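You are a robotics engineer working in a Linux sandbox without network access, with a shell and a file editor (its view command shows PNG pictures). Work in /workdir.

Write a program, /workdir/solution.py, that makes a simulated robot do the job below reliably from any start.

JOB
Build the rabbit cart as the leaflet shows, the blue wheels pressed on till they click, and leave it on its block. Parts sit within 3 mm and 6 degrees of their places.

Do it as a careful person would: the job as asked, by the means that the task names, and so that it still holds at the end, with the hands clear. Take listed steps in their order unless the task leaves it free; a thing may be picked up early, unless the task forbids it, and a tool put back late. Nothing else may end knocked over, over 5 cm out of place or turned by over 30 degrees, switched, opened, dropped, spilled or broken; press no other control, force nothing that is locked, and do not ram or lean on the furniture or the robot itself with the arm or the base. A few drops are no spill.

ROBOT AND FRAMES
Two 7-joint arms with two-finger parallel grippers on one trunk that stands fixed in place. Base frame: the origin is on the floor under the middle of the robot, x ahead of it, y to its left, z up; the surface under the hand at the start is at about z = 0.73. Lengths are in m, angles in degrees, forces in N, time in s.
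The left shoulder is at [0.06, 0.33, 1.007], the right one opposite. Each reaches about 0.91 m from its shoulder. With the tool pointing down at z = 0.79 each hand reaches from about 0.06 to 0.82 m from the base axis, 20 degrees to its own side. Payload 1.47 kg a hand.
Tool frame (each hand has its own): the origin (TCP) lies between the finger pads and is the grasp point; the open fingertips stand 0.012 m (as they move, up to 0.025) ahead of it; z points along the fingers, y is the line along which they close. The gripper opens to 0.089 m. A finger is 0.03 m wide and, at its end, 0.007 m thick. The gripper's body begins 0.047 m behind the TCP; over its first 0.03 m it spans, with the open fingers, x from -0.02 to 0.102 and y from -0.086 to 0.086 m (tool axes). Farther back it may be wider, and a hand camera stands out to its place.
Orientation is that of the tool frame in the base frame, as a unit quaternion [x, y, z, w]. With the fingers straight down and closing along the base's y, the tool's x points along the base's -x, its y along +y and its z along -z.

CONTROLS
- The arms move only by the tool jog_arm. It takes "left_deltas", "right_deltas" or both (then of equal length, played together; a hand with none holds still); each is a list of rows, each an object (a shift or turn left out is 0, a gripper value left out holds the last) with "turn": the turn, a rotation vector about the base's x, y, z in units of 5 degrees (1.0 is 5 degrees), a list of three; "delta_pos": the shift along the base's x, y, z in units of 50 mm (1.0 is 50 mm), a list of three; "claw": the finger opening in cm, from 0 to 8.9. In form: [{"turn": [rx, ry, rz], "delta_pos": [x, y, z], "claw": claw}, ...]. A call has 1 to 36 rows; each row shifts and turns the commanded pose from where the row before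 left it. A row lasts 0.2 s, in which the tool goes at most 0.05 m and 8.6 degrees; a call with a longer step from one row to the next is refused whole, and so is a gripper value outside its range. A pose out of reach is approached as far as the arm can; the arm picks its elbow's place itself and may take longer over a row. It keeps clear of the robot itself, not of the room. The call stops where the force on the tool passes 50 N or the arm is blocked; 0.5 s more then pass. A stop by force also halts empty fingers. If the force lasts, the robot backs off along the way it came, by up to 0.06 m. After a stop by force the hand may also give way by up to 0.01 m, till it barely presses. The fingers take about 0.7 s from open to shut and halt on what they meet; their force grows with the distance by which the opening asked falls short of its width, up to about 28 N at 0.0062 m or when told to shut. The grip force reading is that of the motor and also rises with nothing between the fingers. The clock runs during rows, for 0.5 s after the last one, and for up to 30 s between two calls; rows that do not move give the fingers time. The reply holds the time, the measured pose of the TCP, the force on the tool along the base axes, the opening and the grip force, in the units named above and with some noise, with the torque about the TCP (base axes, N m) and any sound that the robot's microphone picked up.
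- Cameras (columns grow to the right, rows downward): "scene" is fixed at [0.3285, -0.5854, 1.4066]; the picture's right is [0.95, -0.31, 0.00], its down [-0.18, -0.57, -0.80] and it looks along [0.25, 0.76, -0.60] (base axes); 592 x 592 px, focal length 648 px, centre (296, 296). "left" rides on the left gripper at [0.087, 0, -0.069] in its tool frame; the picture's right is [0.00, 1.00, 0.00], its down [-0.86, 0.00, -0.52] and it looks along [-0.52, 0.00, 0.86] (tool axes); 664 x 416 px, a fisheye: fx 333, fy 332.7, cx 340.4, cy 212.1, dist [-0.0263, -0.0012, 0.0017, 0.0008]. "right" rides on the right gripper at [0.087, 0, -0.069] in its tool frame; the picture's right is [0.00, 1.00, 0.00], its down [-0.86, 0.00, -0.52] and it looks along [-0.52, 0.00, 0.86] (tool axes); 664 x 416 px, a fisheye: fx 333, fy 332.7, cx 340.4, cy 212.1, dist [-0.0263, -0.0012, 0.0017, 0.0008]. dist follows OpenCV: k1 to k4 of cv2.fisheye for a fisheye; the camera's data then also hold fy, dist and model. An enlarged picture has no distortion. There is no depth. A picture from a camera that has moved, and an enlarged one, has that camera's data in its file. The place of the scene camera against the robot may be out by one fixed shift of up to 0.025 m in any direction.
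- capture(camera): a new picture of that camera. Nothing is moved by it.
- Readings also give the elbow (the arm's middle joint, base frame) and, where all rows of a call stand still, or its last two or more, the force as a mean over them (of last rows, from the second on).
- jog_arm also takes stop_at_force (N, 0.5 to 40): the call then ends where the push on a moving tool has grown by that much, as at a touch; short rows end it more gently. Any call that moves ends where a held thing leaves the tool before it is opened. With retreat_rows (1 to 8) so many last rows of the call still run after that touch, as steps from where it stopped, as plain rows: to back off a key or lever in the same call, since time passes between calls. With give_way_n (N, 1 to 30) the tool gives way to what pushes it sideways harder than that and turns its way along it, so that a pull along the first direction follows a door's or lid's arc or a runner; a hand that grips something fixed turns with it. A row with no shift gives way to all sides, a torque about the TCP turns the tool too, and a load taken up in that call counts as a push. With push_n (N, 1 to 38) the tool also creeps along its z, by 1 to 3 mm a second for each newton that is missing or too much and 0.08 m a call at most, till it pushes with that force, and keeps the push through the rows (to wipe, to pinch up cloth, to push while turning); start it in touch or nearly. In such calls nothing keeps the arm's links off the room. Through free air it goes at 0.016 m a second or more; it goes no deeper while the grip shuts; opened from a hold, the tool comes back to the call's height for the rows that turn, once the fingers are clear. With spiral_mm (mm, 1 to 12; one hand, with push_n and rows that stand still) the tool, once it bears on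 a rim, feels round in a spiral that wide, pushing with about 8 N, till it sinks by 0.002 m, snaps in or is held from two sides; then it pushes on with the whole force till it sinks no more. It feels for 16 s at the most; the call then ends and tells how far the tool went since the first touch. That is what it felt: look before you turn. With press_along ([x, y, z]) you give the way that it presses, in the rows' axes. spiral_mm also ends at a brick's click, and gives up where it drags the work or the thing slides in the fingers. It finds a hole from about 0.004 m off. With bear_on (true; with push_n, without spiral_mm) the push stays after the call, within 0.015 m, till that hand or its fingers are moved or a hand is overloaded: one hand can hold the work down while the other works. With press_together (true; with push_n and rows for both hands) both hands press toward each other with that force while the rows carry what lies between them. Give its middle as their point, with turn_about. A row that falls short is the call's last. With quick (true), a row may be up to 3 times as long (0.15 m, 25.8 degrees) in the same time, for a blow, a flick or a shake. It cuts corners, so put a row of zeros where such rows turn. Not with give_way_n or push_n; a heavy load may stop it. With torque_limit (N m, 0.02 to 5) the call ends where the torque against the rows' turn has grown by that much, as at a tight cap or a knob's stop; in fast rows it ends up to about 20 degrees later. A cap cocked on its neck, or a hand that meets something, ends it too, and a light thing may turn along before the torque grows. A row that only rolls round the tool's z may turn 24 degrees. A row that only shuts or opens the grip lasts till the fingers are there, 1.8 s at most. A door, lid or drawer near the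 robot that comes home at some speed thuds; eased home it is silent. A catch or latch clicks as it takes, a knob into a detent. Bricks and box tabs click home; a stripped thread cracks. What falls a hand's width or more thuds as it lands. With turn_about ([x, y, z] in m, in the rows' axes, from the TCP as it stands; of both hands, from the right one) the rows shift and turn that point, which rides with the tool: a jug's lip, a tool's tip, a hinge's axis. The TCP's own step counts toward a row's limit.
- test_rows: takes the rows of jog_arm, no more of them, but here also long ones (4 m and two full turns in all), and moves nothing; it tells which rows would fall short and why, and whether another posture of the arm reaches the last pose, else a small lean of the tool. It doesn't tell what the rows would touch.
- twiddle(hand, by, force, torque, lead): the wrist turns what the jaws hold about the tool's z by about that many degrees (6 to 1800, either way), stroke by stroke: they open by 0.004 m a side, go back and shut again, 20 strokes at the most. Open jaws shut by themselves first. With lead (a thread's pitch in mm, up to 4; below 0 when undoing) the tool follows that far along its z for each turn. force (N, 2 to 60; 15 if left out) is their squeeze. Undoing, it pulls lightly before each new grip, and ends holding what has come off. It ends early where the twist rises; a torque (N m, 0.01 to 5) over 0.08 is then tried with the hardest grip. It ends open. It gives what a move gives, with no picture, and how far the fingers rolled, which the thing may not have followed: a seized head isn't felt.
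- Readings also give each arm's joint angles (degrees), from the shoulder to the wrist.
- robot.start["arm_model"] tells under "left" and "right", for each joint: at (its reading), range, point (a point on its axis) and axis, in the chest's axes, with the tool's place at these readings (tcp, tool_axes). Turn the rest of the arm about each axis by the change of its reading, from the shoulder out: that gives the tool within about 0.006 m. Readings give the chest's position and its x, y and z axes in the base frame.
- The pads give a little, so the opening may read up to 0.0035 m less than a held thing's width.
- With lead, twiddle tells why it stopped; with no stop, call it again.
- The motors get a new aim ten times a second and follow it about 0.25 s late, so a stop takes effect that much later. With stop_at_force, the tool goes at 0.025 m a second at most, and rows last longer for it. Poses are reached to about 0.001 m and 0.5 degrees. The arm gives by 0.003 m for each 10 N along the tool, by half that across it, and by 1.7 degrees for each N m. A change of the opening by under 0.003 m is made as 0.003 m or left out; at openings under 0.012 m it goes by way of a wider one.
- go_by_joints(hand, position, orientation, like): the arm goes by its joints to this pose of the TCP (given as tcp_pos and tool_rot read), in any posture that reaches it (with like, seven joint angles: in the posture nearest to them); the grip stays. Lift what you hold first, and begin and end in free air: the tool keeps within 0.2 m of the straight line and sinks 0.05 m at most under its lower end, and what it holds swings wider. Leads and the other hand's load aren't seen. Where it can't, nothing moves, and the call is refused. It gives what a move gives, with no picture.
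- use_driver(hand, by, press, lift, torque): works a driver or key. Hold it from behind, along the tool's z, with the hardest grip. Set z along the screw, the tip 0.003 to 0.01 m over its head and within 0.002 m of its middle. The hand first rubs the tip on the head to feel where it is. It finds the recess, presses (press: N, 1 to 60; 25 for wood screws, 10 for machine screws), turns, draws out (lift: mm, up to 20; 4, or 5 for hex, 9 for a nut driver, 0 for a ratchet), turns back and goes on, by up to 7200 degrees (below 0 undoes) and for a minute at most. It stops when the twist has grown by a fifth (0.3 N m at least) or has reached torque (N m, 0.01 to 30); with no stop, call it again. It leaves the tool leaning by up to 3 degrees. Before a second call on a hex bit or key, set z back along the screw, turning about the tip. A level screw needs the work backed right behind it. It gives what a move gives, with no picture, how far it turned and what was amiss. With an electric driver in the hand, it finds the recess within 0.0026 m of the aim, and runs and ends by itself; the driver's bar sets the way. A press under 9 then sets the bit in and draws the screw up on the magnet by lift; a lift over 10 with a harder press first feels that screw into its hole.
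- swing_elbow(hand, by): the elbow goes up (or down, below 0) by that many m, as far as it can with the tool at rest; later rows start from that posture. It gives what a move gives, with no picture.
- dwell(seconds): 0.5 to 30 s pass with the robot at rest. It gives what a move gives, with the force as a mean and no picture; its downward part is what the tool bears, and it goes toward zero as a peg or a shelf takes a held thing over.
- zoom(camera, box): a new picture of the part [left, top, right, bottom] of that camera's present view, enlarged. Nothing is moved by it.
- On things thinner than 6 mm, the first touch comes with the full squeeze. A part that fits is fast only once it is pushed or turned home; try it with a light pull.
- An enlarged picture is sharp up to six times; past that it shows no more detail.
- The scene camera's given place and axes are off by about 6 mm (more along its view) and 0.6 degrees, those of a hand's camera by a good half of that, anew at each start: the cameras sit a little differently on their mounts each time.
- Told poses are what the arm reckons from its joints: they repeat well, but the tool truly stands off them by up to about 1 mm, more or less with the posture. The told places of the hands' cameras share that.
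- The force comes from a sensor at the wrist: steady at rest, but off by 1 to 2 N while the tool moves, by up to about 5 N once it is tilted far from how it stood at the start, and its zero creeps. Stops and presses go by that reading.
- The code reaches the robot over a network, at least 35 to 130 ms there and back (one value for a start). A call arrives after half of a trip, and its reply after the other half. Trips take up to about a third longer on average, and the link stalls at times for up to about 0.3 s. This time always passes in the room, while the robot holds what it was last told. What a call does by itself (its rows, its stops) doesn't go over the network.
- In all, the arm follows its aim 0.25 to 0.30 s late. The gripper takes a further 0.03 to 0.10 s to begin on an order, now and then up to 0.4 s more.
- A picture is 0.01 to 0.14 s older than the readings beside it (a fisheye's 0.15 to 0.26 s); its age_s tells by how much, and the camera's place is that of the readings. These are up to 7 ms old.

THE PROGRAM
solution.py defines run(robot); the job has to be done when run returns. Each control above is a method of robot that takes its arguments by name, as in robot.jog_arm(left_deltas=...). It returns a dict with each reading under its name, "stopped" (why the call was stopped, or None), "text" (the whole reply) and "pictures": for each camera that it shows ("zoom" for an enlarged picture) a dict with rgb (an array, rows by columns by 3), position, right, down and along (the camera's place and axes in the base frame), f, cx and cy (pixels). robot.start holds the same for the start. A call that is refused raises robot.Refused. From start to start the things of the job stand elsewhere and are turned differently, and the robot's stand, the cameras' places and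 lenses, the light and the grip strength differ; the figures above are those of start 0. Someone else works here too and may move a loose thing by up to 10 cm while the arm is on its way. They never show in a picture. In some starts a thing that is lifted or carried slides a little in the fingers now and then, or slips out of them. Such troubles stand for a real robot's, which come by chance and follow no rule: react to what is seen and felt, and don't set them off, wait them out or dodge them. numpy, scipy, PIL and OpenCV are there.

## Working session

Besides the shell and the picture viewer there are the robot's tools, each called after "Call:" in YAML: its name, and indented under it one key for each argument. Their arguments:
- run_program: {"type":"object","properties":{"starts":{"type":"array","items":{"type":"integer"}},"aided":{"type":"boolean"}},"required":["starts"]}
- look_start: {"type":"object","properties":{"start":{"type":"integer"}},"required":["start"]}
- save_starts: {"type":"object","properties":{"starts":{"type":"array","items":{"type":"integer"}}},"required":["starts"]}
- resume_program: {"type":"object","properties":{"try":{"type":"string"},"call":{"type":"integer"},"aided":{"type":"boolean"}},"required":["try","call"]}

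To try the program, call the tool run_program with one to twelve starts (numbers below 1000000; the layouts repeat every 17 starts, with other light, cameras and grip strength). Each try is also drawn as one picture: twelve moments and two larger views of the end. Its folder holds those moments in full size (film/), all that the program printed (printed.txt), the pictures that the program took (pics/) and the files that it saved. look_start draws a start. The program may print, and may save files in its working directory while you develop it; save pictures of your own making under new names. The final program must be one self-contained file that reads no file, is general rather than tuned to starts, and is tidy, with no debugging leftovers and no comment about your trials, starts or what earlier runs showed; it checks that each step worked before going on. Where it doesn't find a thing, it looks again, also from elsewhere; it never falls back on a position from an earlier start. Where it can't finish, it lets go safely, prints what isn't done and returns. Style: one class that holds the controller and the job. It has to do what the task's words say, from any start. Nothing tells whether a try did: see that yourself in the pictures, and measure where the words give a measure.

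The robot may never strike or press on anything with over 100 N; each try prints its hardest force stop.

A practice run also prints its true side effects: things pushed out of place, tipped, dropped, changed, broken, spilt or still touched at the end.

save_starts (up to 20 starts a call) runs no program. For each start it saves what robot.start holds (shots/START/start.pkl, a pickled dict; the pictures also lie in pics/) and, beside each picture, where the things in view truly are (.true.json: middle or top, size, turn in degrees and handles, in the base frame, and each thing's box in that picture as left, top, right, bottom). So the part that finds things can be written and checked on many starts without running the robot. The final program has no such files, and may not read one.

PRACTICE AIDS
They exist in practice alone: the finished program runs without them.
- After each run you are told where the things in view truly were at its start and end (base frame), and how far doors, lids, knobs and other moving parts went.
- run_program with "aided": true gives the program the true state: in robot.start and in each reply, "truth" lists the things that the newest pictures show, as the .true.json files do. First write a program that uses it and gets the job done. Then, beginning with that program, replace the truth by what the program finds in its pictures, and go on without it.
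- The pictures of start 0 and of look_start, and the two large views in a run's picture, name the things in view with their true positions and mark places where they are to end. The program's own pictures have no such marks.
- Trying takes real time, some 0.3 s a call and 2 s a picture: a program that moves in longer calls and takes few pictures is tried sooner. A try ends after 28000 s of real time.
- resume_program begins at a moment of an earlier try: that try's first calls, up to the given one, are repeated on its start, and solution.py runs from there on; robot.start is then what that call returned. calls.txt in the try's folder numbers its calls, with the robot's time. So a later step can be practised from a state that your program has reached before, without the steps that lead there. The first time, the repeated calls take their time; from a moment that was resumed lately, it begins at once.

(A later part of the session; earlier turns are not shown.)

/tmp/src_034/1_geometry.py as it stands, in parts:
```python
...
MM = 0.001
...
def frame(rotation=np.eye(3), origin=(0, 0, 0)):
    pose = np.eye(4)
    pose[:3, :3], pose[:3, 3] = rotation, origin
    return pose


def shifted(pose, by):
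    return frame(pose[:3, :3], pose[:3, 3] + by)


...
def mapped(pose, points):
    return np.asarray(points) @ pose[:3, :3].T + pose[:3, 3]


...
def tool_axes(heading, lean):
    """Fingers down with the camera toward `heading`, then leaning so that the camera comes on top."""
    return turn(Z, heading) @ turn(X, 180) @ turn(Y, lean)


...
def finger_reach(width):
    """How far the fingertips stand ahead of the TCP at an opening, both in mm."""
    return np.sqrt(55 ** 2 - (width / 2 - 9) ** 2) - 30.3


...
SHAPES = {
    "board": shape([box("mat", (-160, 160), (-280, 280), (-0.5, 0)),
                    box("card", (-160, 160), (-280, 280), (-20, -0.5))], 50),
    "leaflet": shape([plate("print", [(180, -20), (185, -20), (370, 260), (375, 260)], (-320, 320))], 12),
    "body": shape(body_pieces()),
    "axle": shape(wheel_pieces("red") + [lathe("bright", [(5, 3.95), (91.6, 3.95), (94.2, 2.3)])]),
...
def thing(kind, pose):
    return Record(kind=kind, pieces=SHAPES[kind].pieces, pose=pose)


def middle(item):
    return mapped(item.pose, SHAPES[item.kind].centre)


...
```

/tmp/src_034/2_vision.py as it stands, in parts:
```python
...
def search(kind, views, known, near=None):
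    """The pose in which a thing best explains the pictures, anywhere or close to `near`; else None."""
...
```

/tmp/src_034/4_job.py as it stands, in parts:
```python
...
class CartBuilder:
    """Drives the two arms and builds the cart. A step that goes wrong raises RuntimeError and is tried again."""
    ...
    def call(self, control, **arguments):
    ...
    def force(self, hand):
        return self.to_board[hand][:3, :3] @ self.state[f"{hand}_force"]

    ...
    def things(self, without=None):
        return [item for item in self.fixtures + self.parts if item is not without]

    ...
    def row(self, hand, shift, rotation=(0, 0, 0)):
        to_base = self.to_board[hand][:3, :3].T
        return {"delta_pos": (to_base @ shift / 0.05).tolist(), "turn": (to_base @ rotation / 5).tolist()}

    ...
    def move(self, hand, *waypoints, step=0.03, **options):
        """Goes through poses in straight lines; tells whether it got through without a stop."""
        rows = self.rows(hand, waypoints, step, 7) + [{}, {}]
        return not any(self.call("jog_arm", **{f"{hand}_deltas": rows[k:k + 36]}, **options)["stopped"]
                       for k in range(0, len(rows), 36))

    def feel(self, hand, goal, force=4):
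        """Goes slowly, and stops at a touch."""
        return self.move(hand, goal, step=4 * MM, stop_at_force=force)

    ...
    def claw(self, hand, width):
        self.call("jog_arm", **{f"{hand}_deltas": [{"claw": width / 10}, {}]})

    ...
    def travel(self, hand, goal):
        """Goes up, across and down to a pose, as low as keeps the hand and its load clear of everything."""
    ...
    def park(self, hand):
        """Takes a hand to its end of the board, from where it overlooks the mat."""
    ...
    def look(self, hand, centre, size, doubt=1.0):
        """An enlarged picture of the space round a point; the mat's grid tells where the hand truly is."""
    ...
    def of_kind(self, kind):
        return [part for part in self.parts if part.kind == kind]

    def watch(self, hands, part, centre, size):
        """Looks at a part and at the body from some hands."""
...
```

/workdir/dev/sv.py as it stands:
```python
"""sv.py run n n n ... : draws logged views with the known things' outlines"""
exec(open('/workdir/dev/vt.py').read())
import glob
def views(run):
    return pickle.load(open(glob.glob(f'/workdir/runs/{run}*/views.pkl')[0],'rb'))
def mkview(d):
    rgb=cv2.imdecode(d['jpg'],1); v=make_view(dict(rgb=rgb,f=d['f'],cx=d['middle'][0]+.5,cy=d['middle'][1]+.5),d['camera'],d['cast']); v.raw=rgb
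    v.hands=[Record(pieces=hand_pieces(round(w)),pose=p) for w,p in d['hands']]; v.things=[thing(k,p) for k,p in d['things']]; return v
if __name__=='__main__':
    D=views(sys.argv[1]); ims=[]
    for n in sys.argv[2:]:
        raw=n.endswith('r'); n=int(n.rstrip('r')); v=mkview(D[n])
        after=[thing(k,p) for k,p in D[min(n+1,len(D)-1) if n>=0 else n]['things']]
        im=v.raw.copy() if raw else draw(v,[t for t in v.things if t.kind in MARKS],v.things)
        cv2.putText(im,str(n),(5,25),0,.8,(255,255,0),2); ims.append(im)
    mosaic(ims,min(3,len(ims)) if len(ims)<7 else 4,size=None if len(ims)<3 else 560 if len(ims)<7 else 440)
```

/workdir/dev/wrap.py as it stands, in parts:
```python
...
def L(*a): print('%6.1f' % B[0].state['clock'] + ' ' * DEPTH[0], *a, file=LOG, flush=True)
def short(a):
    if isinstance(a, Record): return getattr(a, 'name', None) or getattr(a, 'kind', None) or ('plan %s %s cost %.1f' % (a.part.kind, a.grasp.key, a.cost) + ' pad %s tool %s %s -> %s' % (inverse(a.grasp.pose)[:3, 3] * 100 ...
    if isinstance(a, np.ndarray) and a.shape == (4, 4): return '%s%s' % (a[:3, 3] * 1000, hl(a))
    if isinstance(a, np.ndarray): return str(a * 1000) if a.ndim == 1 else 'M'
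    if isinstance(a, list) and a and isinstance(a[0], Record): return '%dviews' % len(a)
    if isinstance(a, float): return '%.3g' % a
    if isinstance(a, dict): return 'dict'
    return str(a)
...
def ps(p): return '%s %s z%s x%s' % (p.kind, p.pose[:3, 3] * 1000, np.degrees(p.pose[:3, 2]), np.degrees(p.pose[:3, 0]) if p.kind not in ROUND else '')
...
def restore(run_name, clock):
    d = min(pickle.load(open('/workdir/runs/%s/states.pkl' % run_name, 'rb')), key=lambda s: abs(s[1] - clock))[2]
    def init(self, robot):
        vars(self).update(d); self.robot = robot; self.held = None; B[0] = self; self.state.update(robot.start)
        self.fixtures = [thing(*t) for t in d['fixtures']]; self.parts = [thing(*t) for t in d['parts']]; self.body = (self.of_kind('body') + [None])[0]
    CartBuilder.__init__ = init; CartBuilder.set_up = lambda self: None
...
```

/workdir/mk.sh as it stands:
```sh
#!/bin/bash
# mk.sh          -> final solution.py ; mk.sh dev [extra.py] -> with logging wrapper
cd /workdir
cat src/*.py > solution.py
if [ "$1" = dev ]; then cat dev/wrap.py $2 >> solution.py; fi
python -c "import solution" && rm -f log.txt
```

```bash
cd /workdir; awk '$0 ~ /39[0-9]\.[0-9]|40[0-3]\.[0-9]/' runs/034_start35/calls.txt | cut -c1-140 | head -12; head -3 runs/034_start35/calls.txt | cut -c1-200
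cat > dev/x2.py <<'E'
restore('034_start35', 393.3)
def build(self):
    hand='right'; part=self.of_kind('rabbit')[0]
    self.park('left')
    self.claw(hand,0)
    p=mapped(part.pose,np.array([4,0,38])*MM); p[2]=.005
    axes=tool_axes(90,0); tip=finger_reach(0)*MM
    tool=frame(axes,p+tip*Z)
    self.travel(hand,shifted(tool,.045*Z)); self.watch([hand],part,middle(part),.17); L(ps(part))
    self.move(hand,shifted(tool,.006*Z),step=.01)
    self.feel(hand,shifted(tool,-.003*Z),2)
    for shift,rot in (((0.015,-.065,0),0),((0,0,0),-50)):
        n=8
        r=self.call('jog_arm',right_deltas=[{}]*3+[self.row(hand,np.array(shift)/n,np.array((0,0,rot/n)))]*n+[{}],push_n=4,press_along=[0,0,-1])
        L(r['text'][:600]); L(short(self.tool(hand)),self.force(hand))
        t=self.tool(hand)
        self.move(hand,shifted(t,.045*Z))
        v=self.look(hand,t[:3,3]*(1,1,0),.25); pose=search('rabbit',[v],self.things(part)); L(ps(thing('rabbit',pose))); part.pose=pose
        self.move(hand,shifted(t,.004*Z),step=.01); self.feel(hand,shifted(t,-.003*Z),2)
    self.move(hand,shifted(t,.045*Z))
CartBuilder.build=build
E
./mk.sh dev dev/x2.py
```

```text
259 392.4 s jog_arm
260 393.3 s go_by_joints
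261 403.5 s jog_arm
1 2.6 s go_by_joints
2 4.3 s jog_arm
3 7.0 s go_by_joints
```

Call:
resume_program:
  try: "034_start35"
  call: 260

```text
start 35: the program ran to its end; ended at 424 s after 16 calls; force stops 0; side effects: none; picture: runs/035_start35/film.png
truly, at the start (base frame, m): red wheel axle middle [0.51, 0.105, 0.775], turned 90.0 degrees; wooden carrot middle [0.6, -0.34, 0.787], turned -90.0 degrees; red wheel axle middle [0.51, -0.04, 0.775], turned 90.0 degrees; wooden carrot middle [0.675, -0.34, 0.787], turned -90.0 degrees; rabbit driver middle [0.511, -0.295, 0.796], turned -90.0 degrees; blue wheel middle [0.51, -0.161, 0.775], turned -64.0 degrees; blue wheel middle [0.51, -0.226, 0.775], turned -64.0 degrees; cart body middle [0.66, -0.1, 0.798], turned -90.0 degrees; cart board middle [0.615, -0.1, 0.757], turned -90.0 degrees
truly, at the end (base frame, m): red wheel axle middle [0.617, -0.1, 0.78], turned 1.0 degrees; wooden carrot middle [0.6, -0.34, 0.787], turned -90.0 degrees; red wheel axle middle [0.707, -0.098, 0.78], turned -147.0 degrees; wooden carrot middle [0.675, -0.34, 0.787], turned -90.0 degrees; rabbit driver middle [0.592, -0.185, 0.753], turned 97.0 degrees; blue wheel middle [0.707, -0.144, 0.78], turned 1.0 degrees; blue wheel middle [0.618, -0.146, 0.781], turned 1.0 degrees; cart body middle [0.662, -0.1, 0.798], turned -90.0 degrees; cart board middle [0.615, -0.1, 0.757], turned -90.0 degrees; cart leaflet middle [0.938, -0.092, 0.863], turned -86.0 degrees
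Not done: the rabbit, the first carrot, the second carrot.
clock 423.6 cpu 7 wall 562 looks 3 MB 172
```

```bash
cd /workdir; cut -c1-420 runs/035_start35/log.txt; python dev/sv.py 035_start35 0r 1r 2r
```

```text
 393.3 park left
 394.5 =claw right 0 0.0 0.0s
 397.8 =travel right [-49.6 -64.4  74. ](h90 l-0,-0) e [-0.1  0.3 -1. ] [-0.4 -0.2  0.1] F [-0.1  0.4 -0.5]  0.1s
 397.8 look#0 right f545 located [-0.5 -0.1  0.5]
 397.8 fit rabbit agree 0.67/441 d [ 0.1 -0.1  0. ] [-1.7  0.3  0.5]
 397.8 fit rabbit agree 0.65/399 d [ 0.1 -0.2 -0.1] [-1.9  0.3  0.5]
 397.8 fit body agree 0.84/185 d [-0.6  1.2  1. ] [0.3 0.1 0.2]
 397.8 rabbit [-80.1 -87.3   2.5] z[41.6 39.4 -0. ] x[ 39.4 -41.6   0. ]
 401.9  stopped: stopped in row 3 (right hand): the force on the tool changed by as much as was asked; the 
 401.9 =feel False e [-0.9  0.1  4.5] [ 0.3  0.2 -0. ] F [-0.1  0.1  0. ] STOP 0.0s
 405.0 clock: 405.0
left_tcp_pos: [0.5654, 0.2303, 0.9309]
left_tool_rot: [0.643, -0.64, 0.299, 0.296]
left_force: [0.1, -1.1, -1.1]
left_wrist_torque: [-0.01, 0.0, -0.02]
left_width: 0.0141
left_gripper_force: 0.1
left_joint angles: [106.2, -95.1, -79.9, 113.0, -51.6, 69.7, -54.3]
left_elbow: [0.1909, 0.5969, 0.9899]
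right_tcp_pos: [0.5807, -0.2283, 0.7792]
right_tool_rot: [0.706, 0.708, 0.001, -0.004]
right_force: [-1.9, 1.8, 6.1]
right_wrist_torque: [0.02, 0.03, 0.03]
right_width: 0.0
right_gripper_force: 21.6
right_joint angles: [11.2, 27.1, -0.3, 114.1, 1.0, 39.1, -80.0]
right_elbow: [0.237, -0.
 405.0 [ -34.5 -128.9   29.3](h90 l0,0) [-1.9  1.8  6.1]
 406.4 look#1 right f351 located [ 0.2  0.  -0. ]
 406.4 search rabbit  rabbit [ -71.5 -114.1    2.5] z[42.3 38.6 -0.1] x[ 38.6 -42.3   0.7] 2.5s
 406.4 rabbit [ -71.5 -114.1    2.5] z[42.3 38.6 -0.1] x[ 38.6 -42.3   0.7]
 412.5  stopped: stopped in row 3 (right hand): the force on the tool changed by as much as was asked; the 
 412.5 =feel False e [ 0.  -0.5  3. ] [ 0.1 -0.1 -0.2] F [ 0.1 -0.2  0.6] STOP 0.0s
 415.6 clock: 415.6
left_tcp_pos: [0.5654, 0.2304, 0.9309]
left_tool_rot: [0.643, -0.64, 0.299, 0.296]
left_force: [0.0, -1.2, -1.2]
left_wrist_torque: [-0.01, -0.02, 0.0]
left_width: 0.0141
left_gripper_force: 0.1
left_joint angles: [106.2, -95.1, -79.9, 113.0, -51.6, 69.7, -54.3]
left_elbow: [0.1909, 0.5969, 0.9899]
right_tcp_pos: [0.5806, -0.2279, 0.779]
right_tool_rot: [0.94, 0.341, 0.005, -0.003]
right_force: [-1.7, 1.1, 5.5]
right_wrist_torque: [0.03, 0.0, 0.02]
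right_width: 0.0
right_gripper_force: 22.2
right_joint angles: [19.1, 27.0, -8.5, 114.7, 6.9, 38.3, -33.8]
right_elbow: [0.232, -0.279
 415.6 [ -34.4 -128.5   29.1](h40 l1,-0) [-1.7  1.1  5.5]
 417.0 look#2 right f347 located [-0.5  0.6  0.1]
 417.0 search rabbit  rabbit [ -63.7 -107.3    2.6] z[49.7 28.5  0. ] x[ 28.5 -49.7  -0. ] 1.6s
 417.0 rabbit [ -63.7 -107.3    2.6] z[49.7 28.5  0. ] x[ 28.5 -49.7  -0. ]
 422.1  stopped: stopped in row 3 (right hand): the force on the tool changed by as much as was asked; the 
 422.1 =feel False e [0.4 0.8 3.1] [-0.   0.1  0. ] F [-0.4  0.1  0.3] STOP 0.0s
```

View /workdir/pics/m1.png

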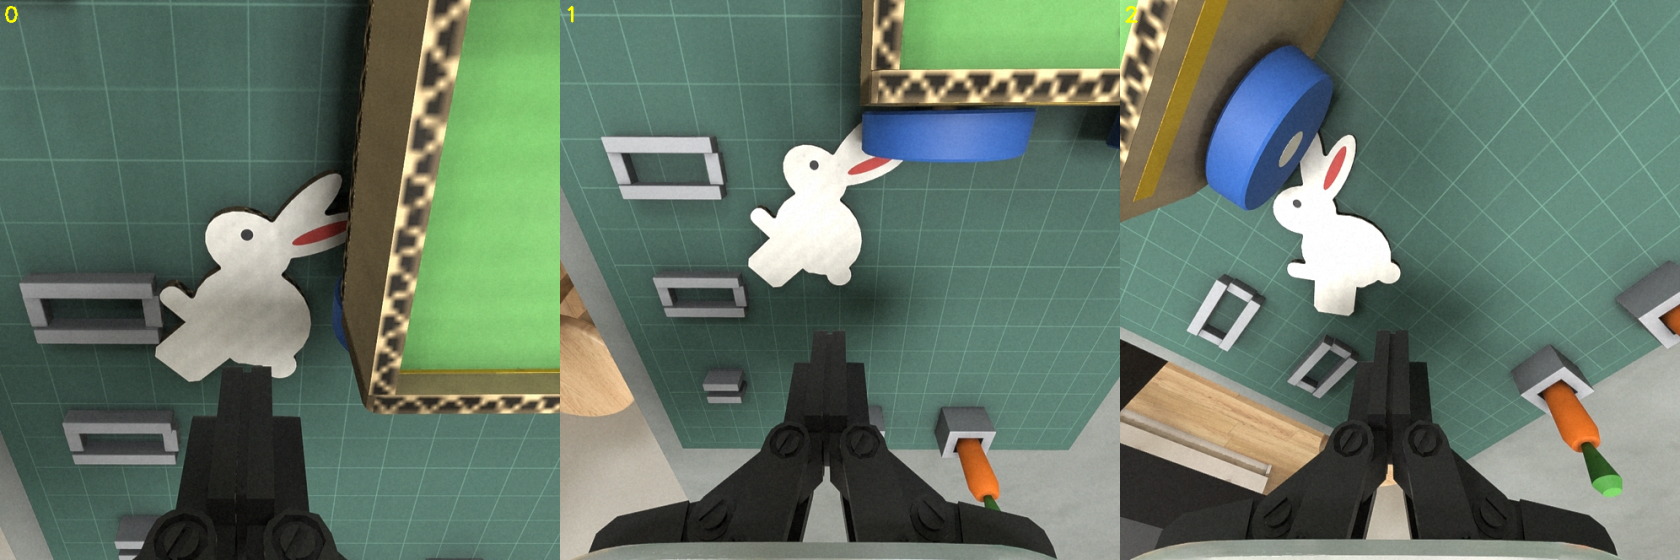

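```bash
cd /workdir
cat > /tmp/anti.py <<'E'
exec(open('/workdir/dev/vt.py').read())
P=[p for p in SHAPES['rabbit'].pieces if p.colour=='card']
names='tab foot torso tail head ear1 ear2'.split()
allp=np.vstack([p.corners[:,[0,2]] for p in P])*1000
for i,a in enumerate(P):
  for j,b in enumerate(P):
    if j<i: continue
    A=a.corners[:,[0,2]]*1000; Bq=b.corners[:,[0,2]]*1000
    ang=np.radians(np.arange(0,360,1.)); d=np.c_[np.cos(ang),np.sin(ang)]
    w=(Bq@d.T).max(0)-(A@d.T).min(0)
    ws=np.convolve(np.r_[w[-9:],w,w[:9]],np.ones(19)/19,'valid')
    for k in range(360):
        if (ws[k]-ws[k-1])*(ws[(k+1)%360]-ws[k])<0 and 8<w[k]<80 and (i!=j or k<180):
            p=A[(A@d[k]).argmin()]; q=Bq[(Bq@d[k]).argmax()]
            n=np.array([-d[k,1],d[k,0]]); m=(p+q)/2
            def stick(pt,s):
                near=allp[abs((allp-pt)@n)<5]; return ((near-pt)@d[k]*s).max()
            if stick(p,-1)<1 and stick(q,1)<1: print(names[i],names[j],k,'w %.1f'%w[k],p,q,'off %.1f'%((q-p)@n))
E
python /tmp/anti.py; python dev/sv.py 035_start35 2 >/dev/null; sed -n 1,30p dev/dims.py | head -5
```

```text
tab foot 145 w 42.7 [11.1  3.3] [-24.68  26.59] off 1.4
tab torso 69 w 60.3 [-8.4  0. ] [12.83 56.42] off 0.4
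tab tail 39 w 53.2 [-11.1   3.3] [31.96 34.64] off -2.7
tab head 116 w 73.1 [8.4 0. ] [-23.95  65.5 ] off 0.4
foot torso 25 w 55.1 [-25.07  22.55] [24.9  45.86] off 0.0
foot tail 8 w 58.9 [-25.32  23.36] [32.88 32.41] off 0.9
foot head 136 w 59.7 [15.04 21.16] [-28.22  62.26] off 0.5
foot ear1 112 w 78.1 [13.65 20.23] [-15.93  92.51] off 0.3
foot ear2 71 w 75.5 [-22.75  20.23] [ 2.08 91.54] off -0.3
torso ear1 113 w 77.6 [12.83 20.38] [-15.93  92.51] off -1.7
tail head 154 w 69.7 [32.53 28.83] [-29.73  60.26] off -1.0
tail ear2 114 w 72.0 [29.17 25.47] [-0.44 91.14] off 0.3
head ear2 57 w 52.7 [-25.45  46.53] [ 2.08 91.54] off 1.4
ear1 ear2 350 w 22.5 [-18.69  85.56] [ 3.59 82.64] off 1.0
exec(open('/workdir/dev/vt.py').read())
OFF=np.array([.17,.16,-.12])*MM
def resid(make,p,cases):
    """cases: (index of item in make(p), view, others)"""
    items=make(p); out=[]
```

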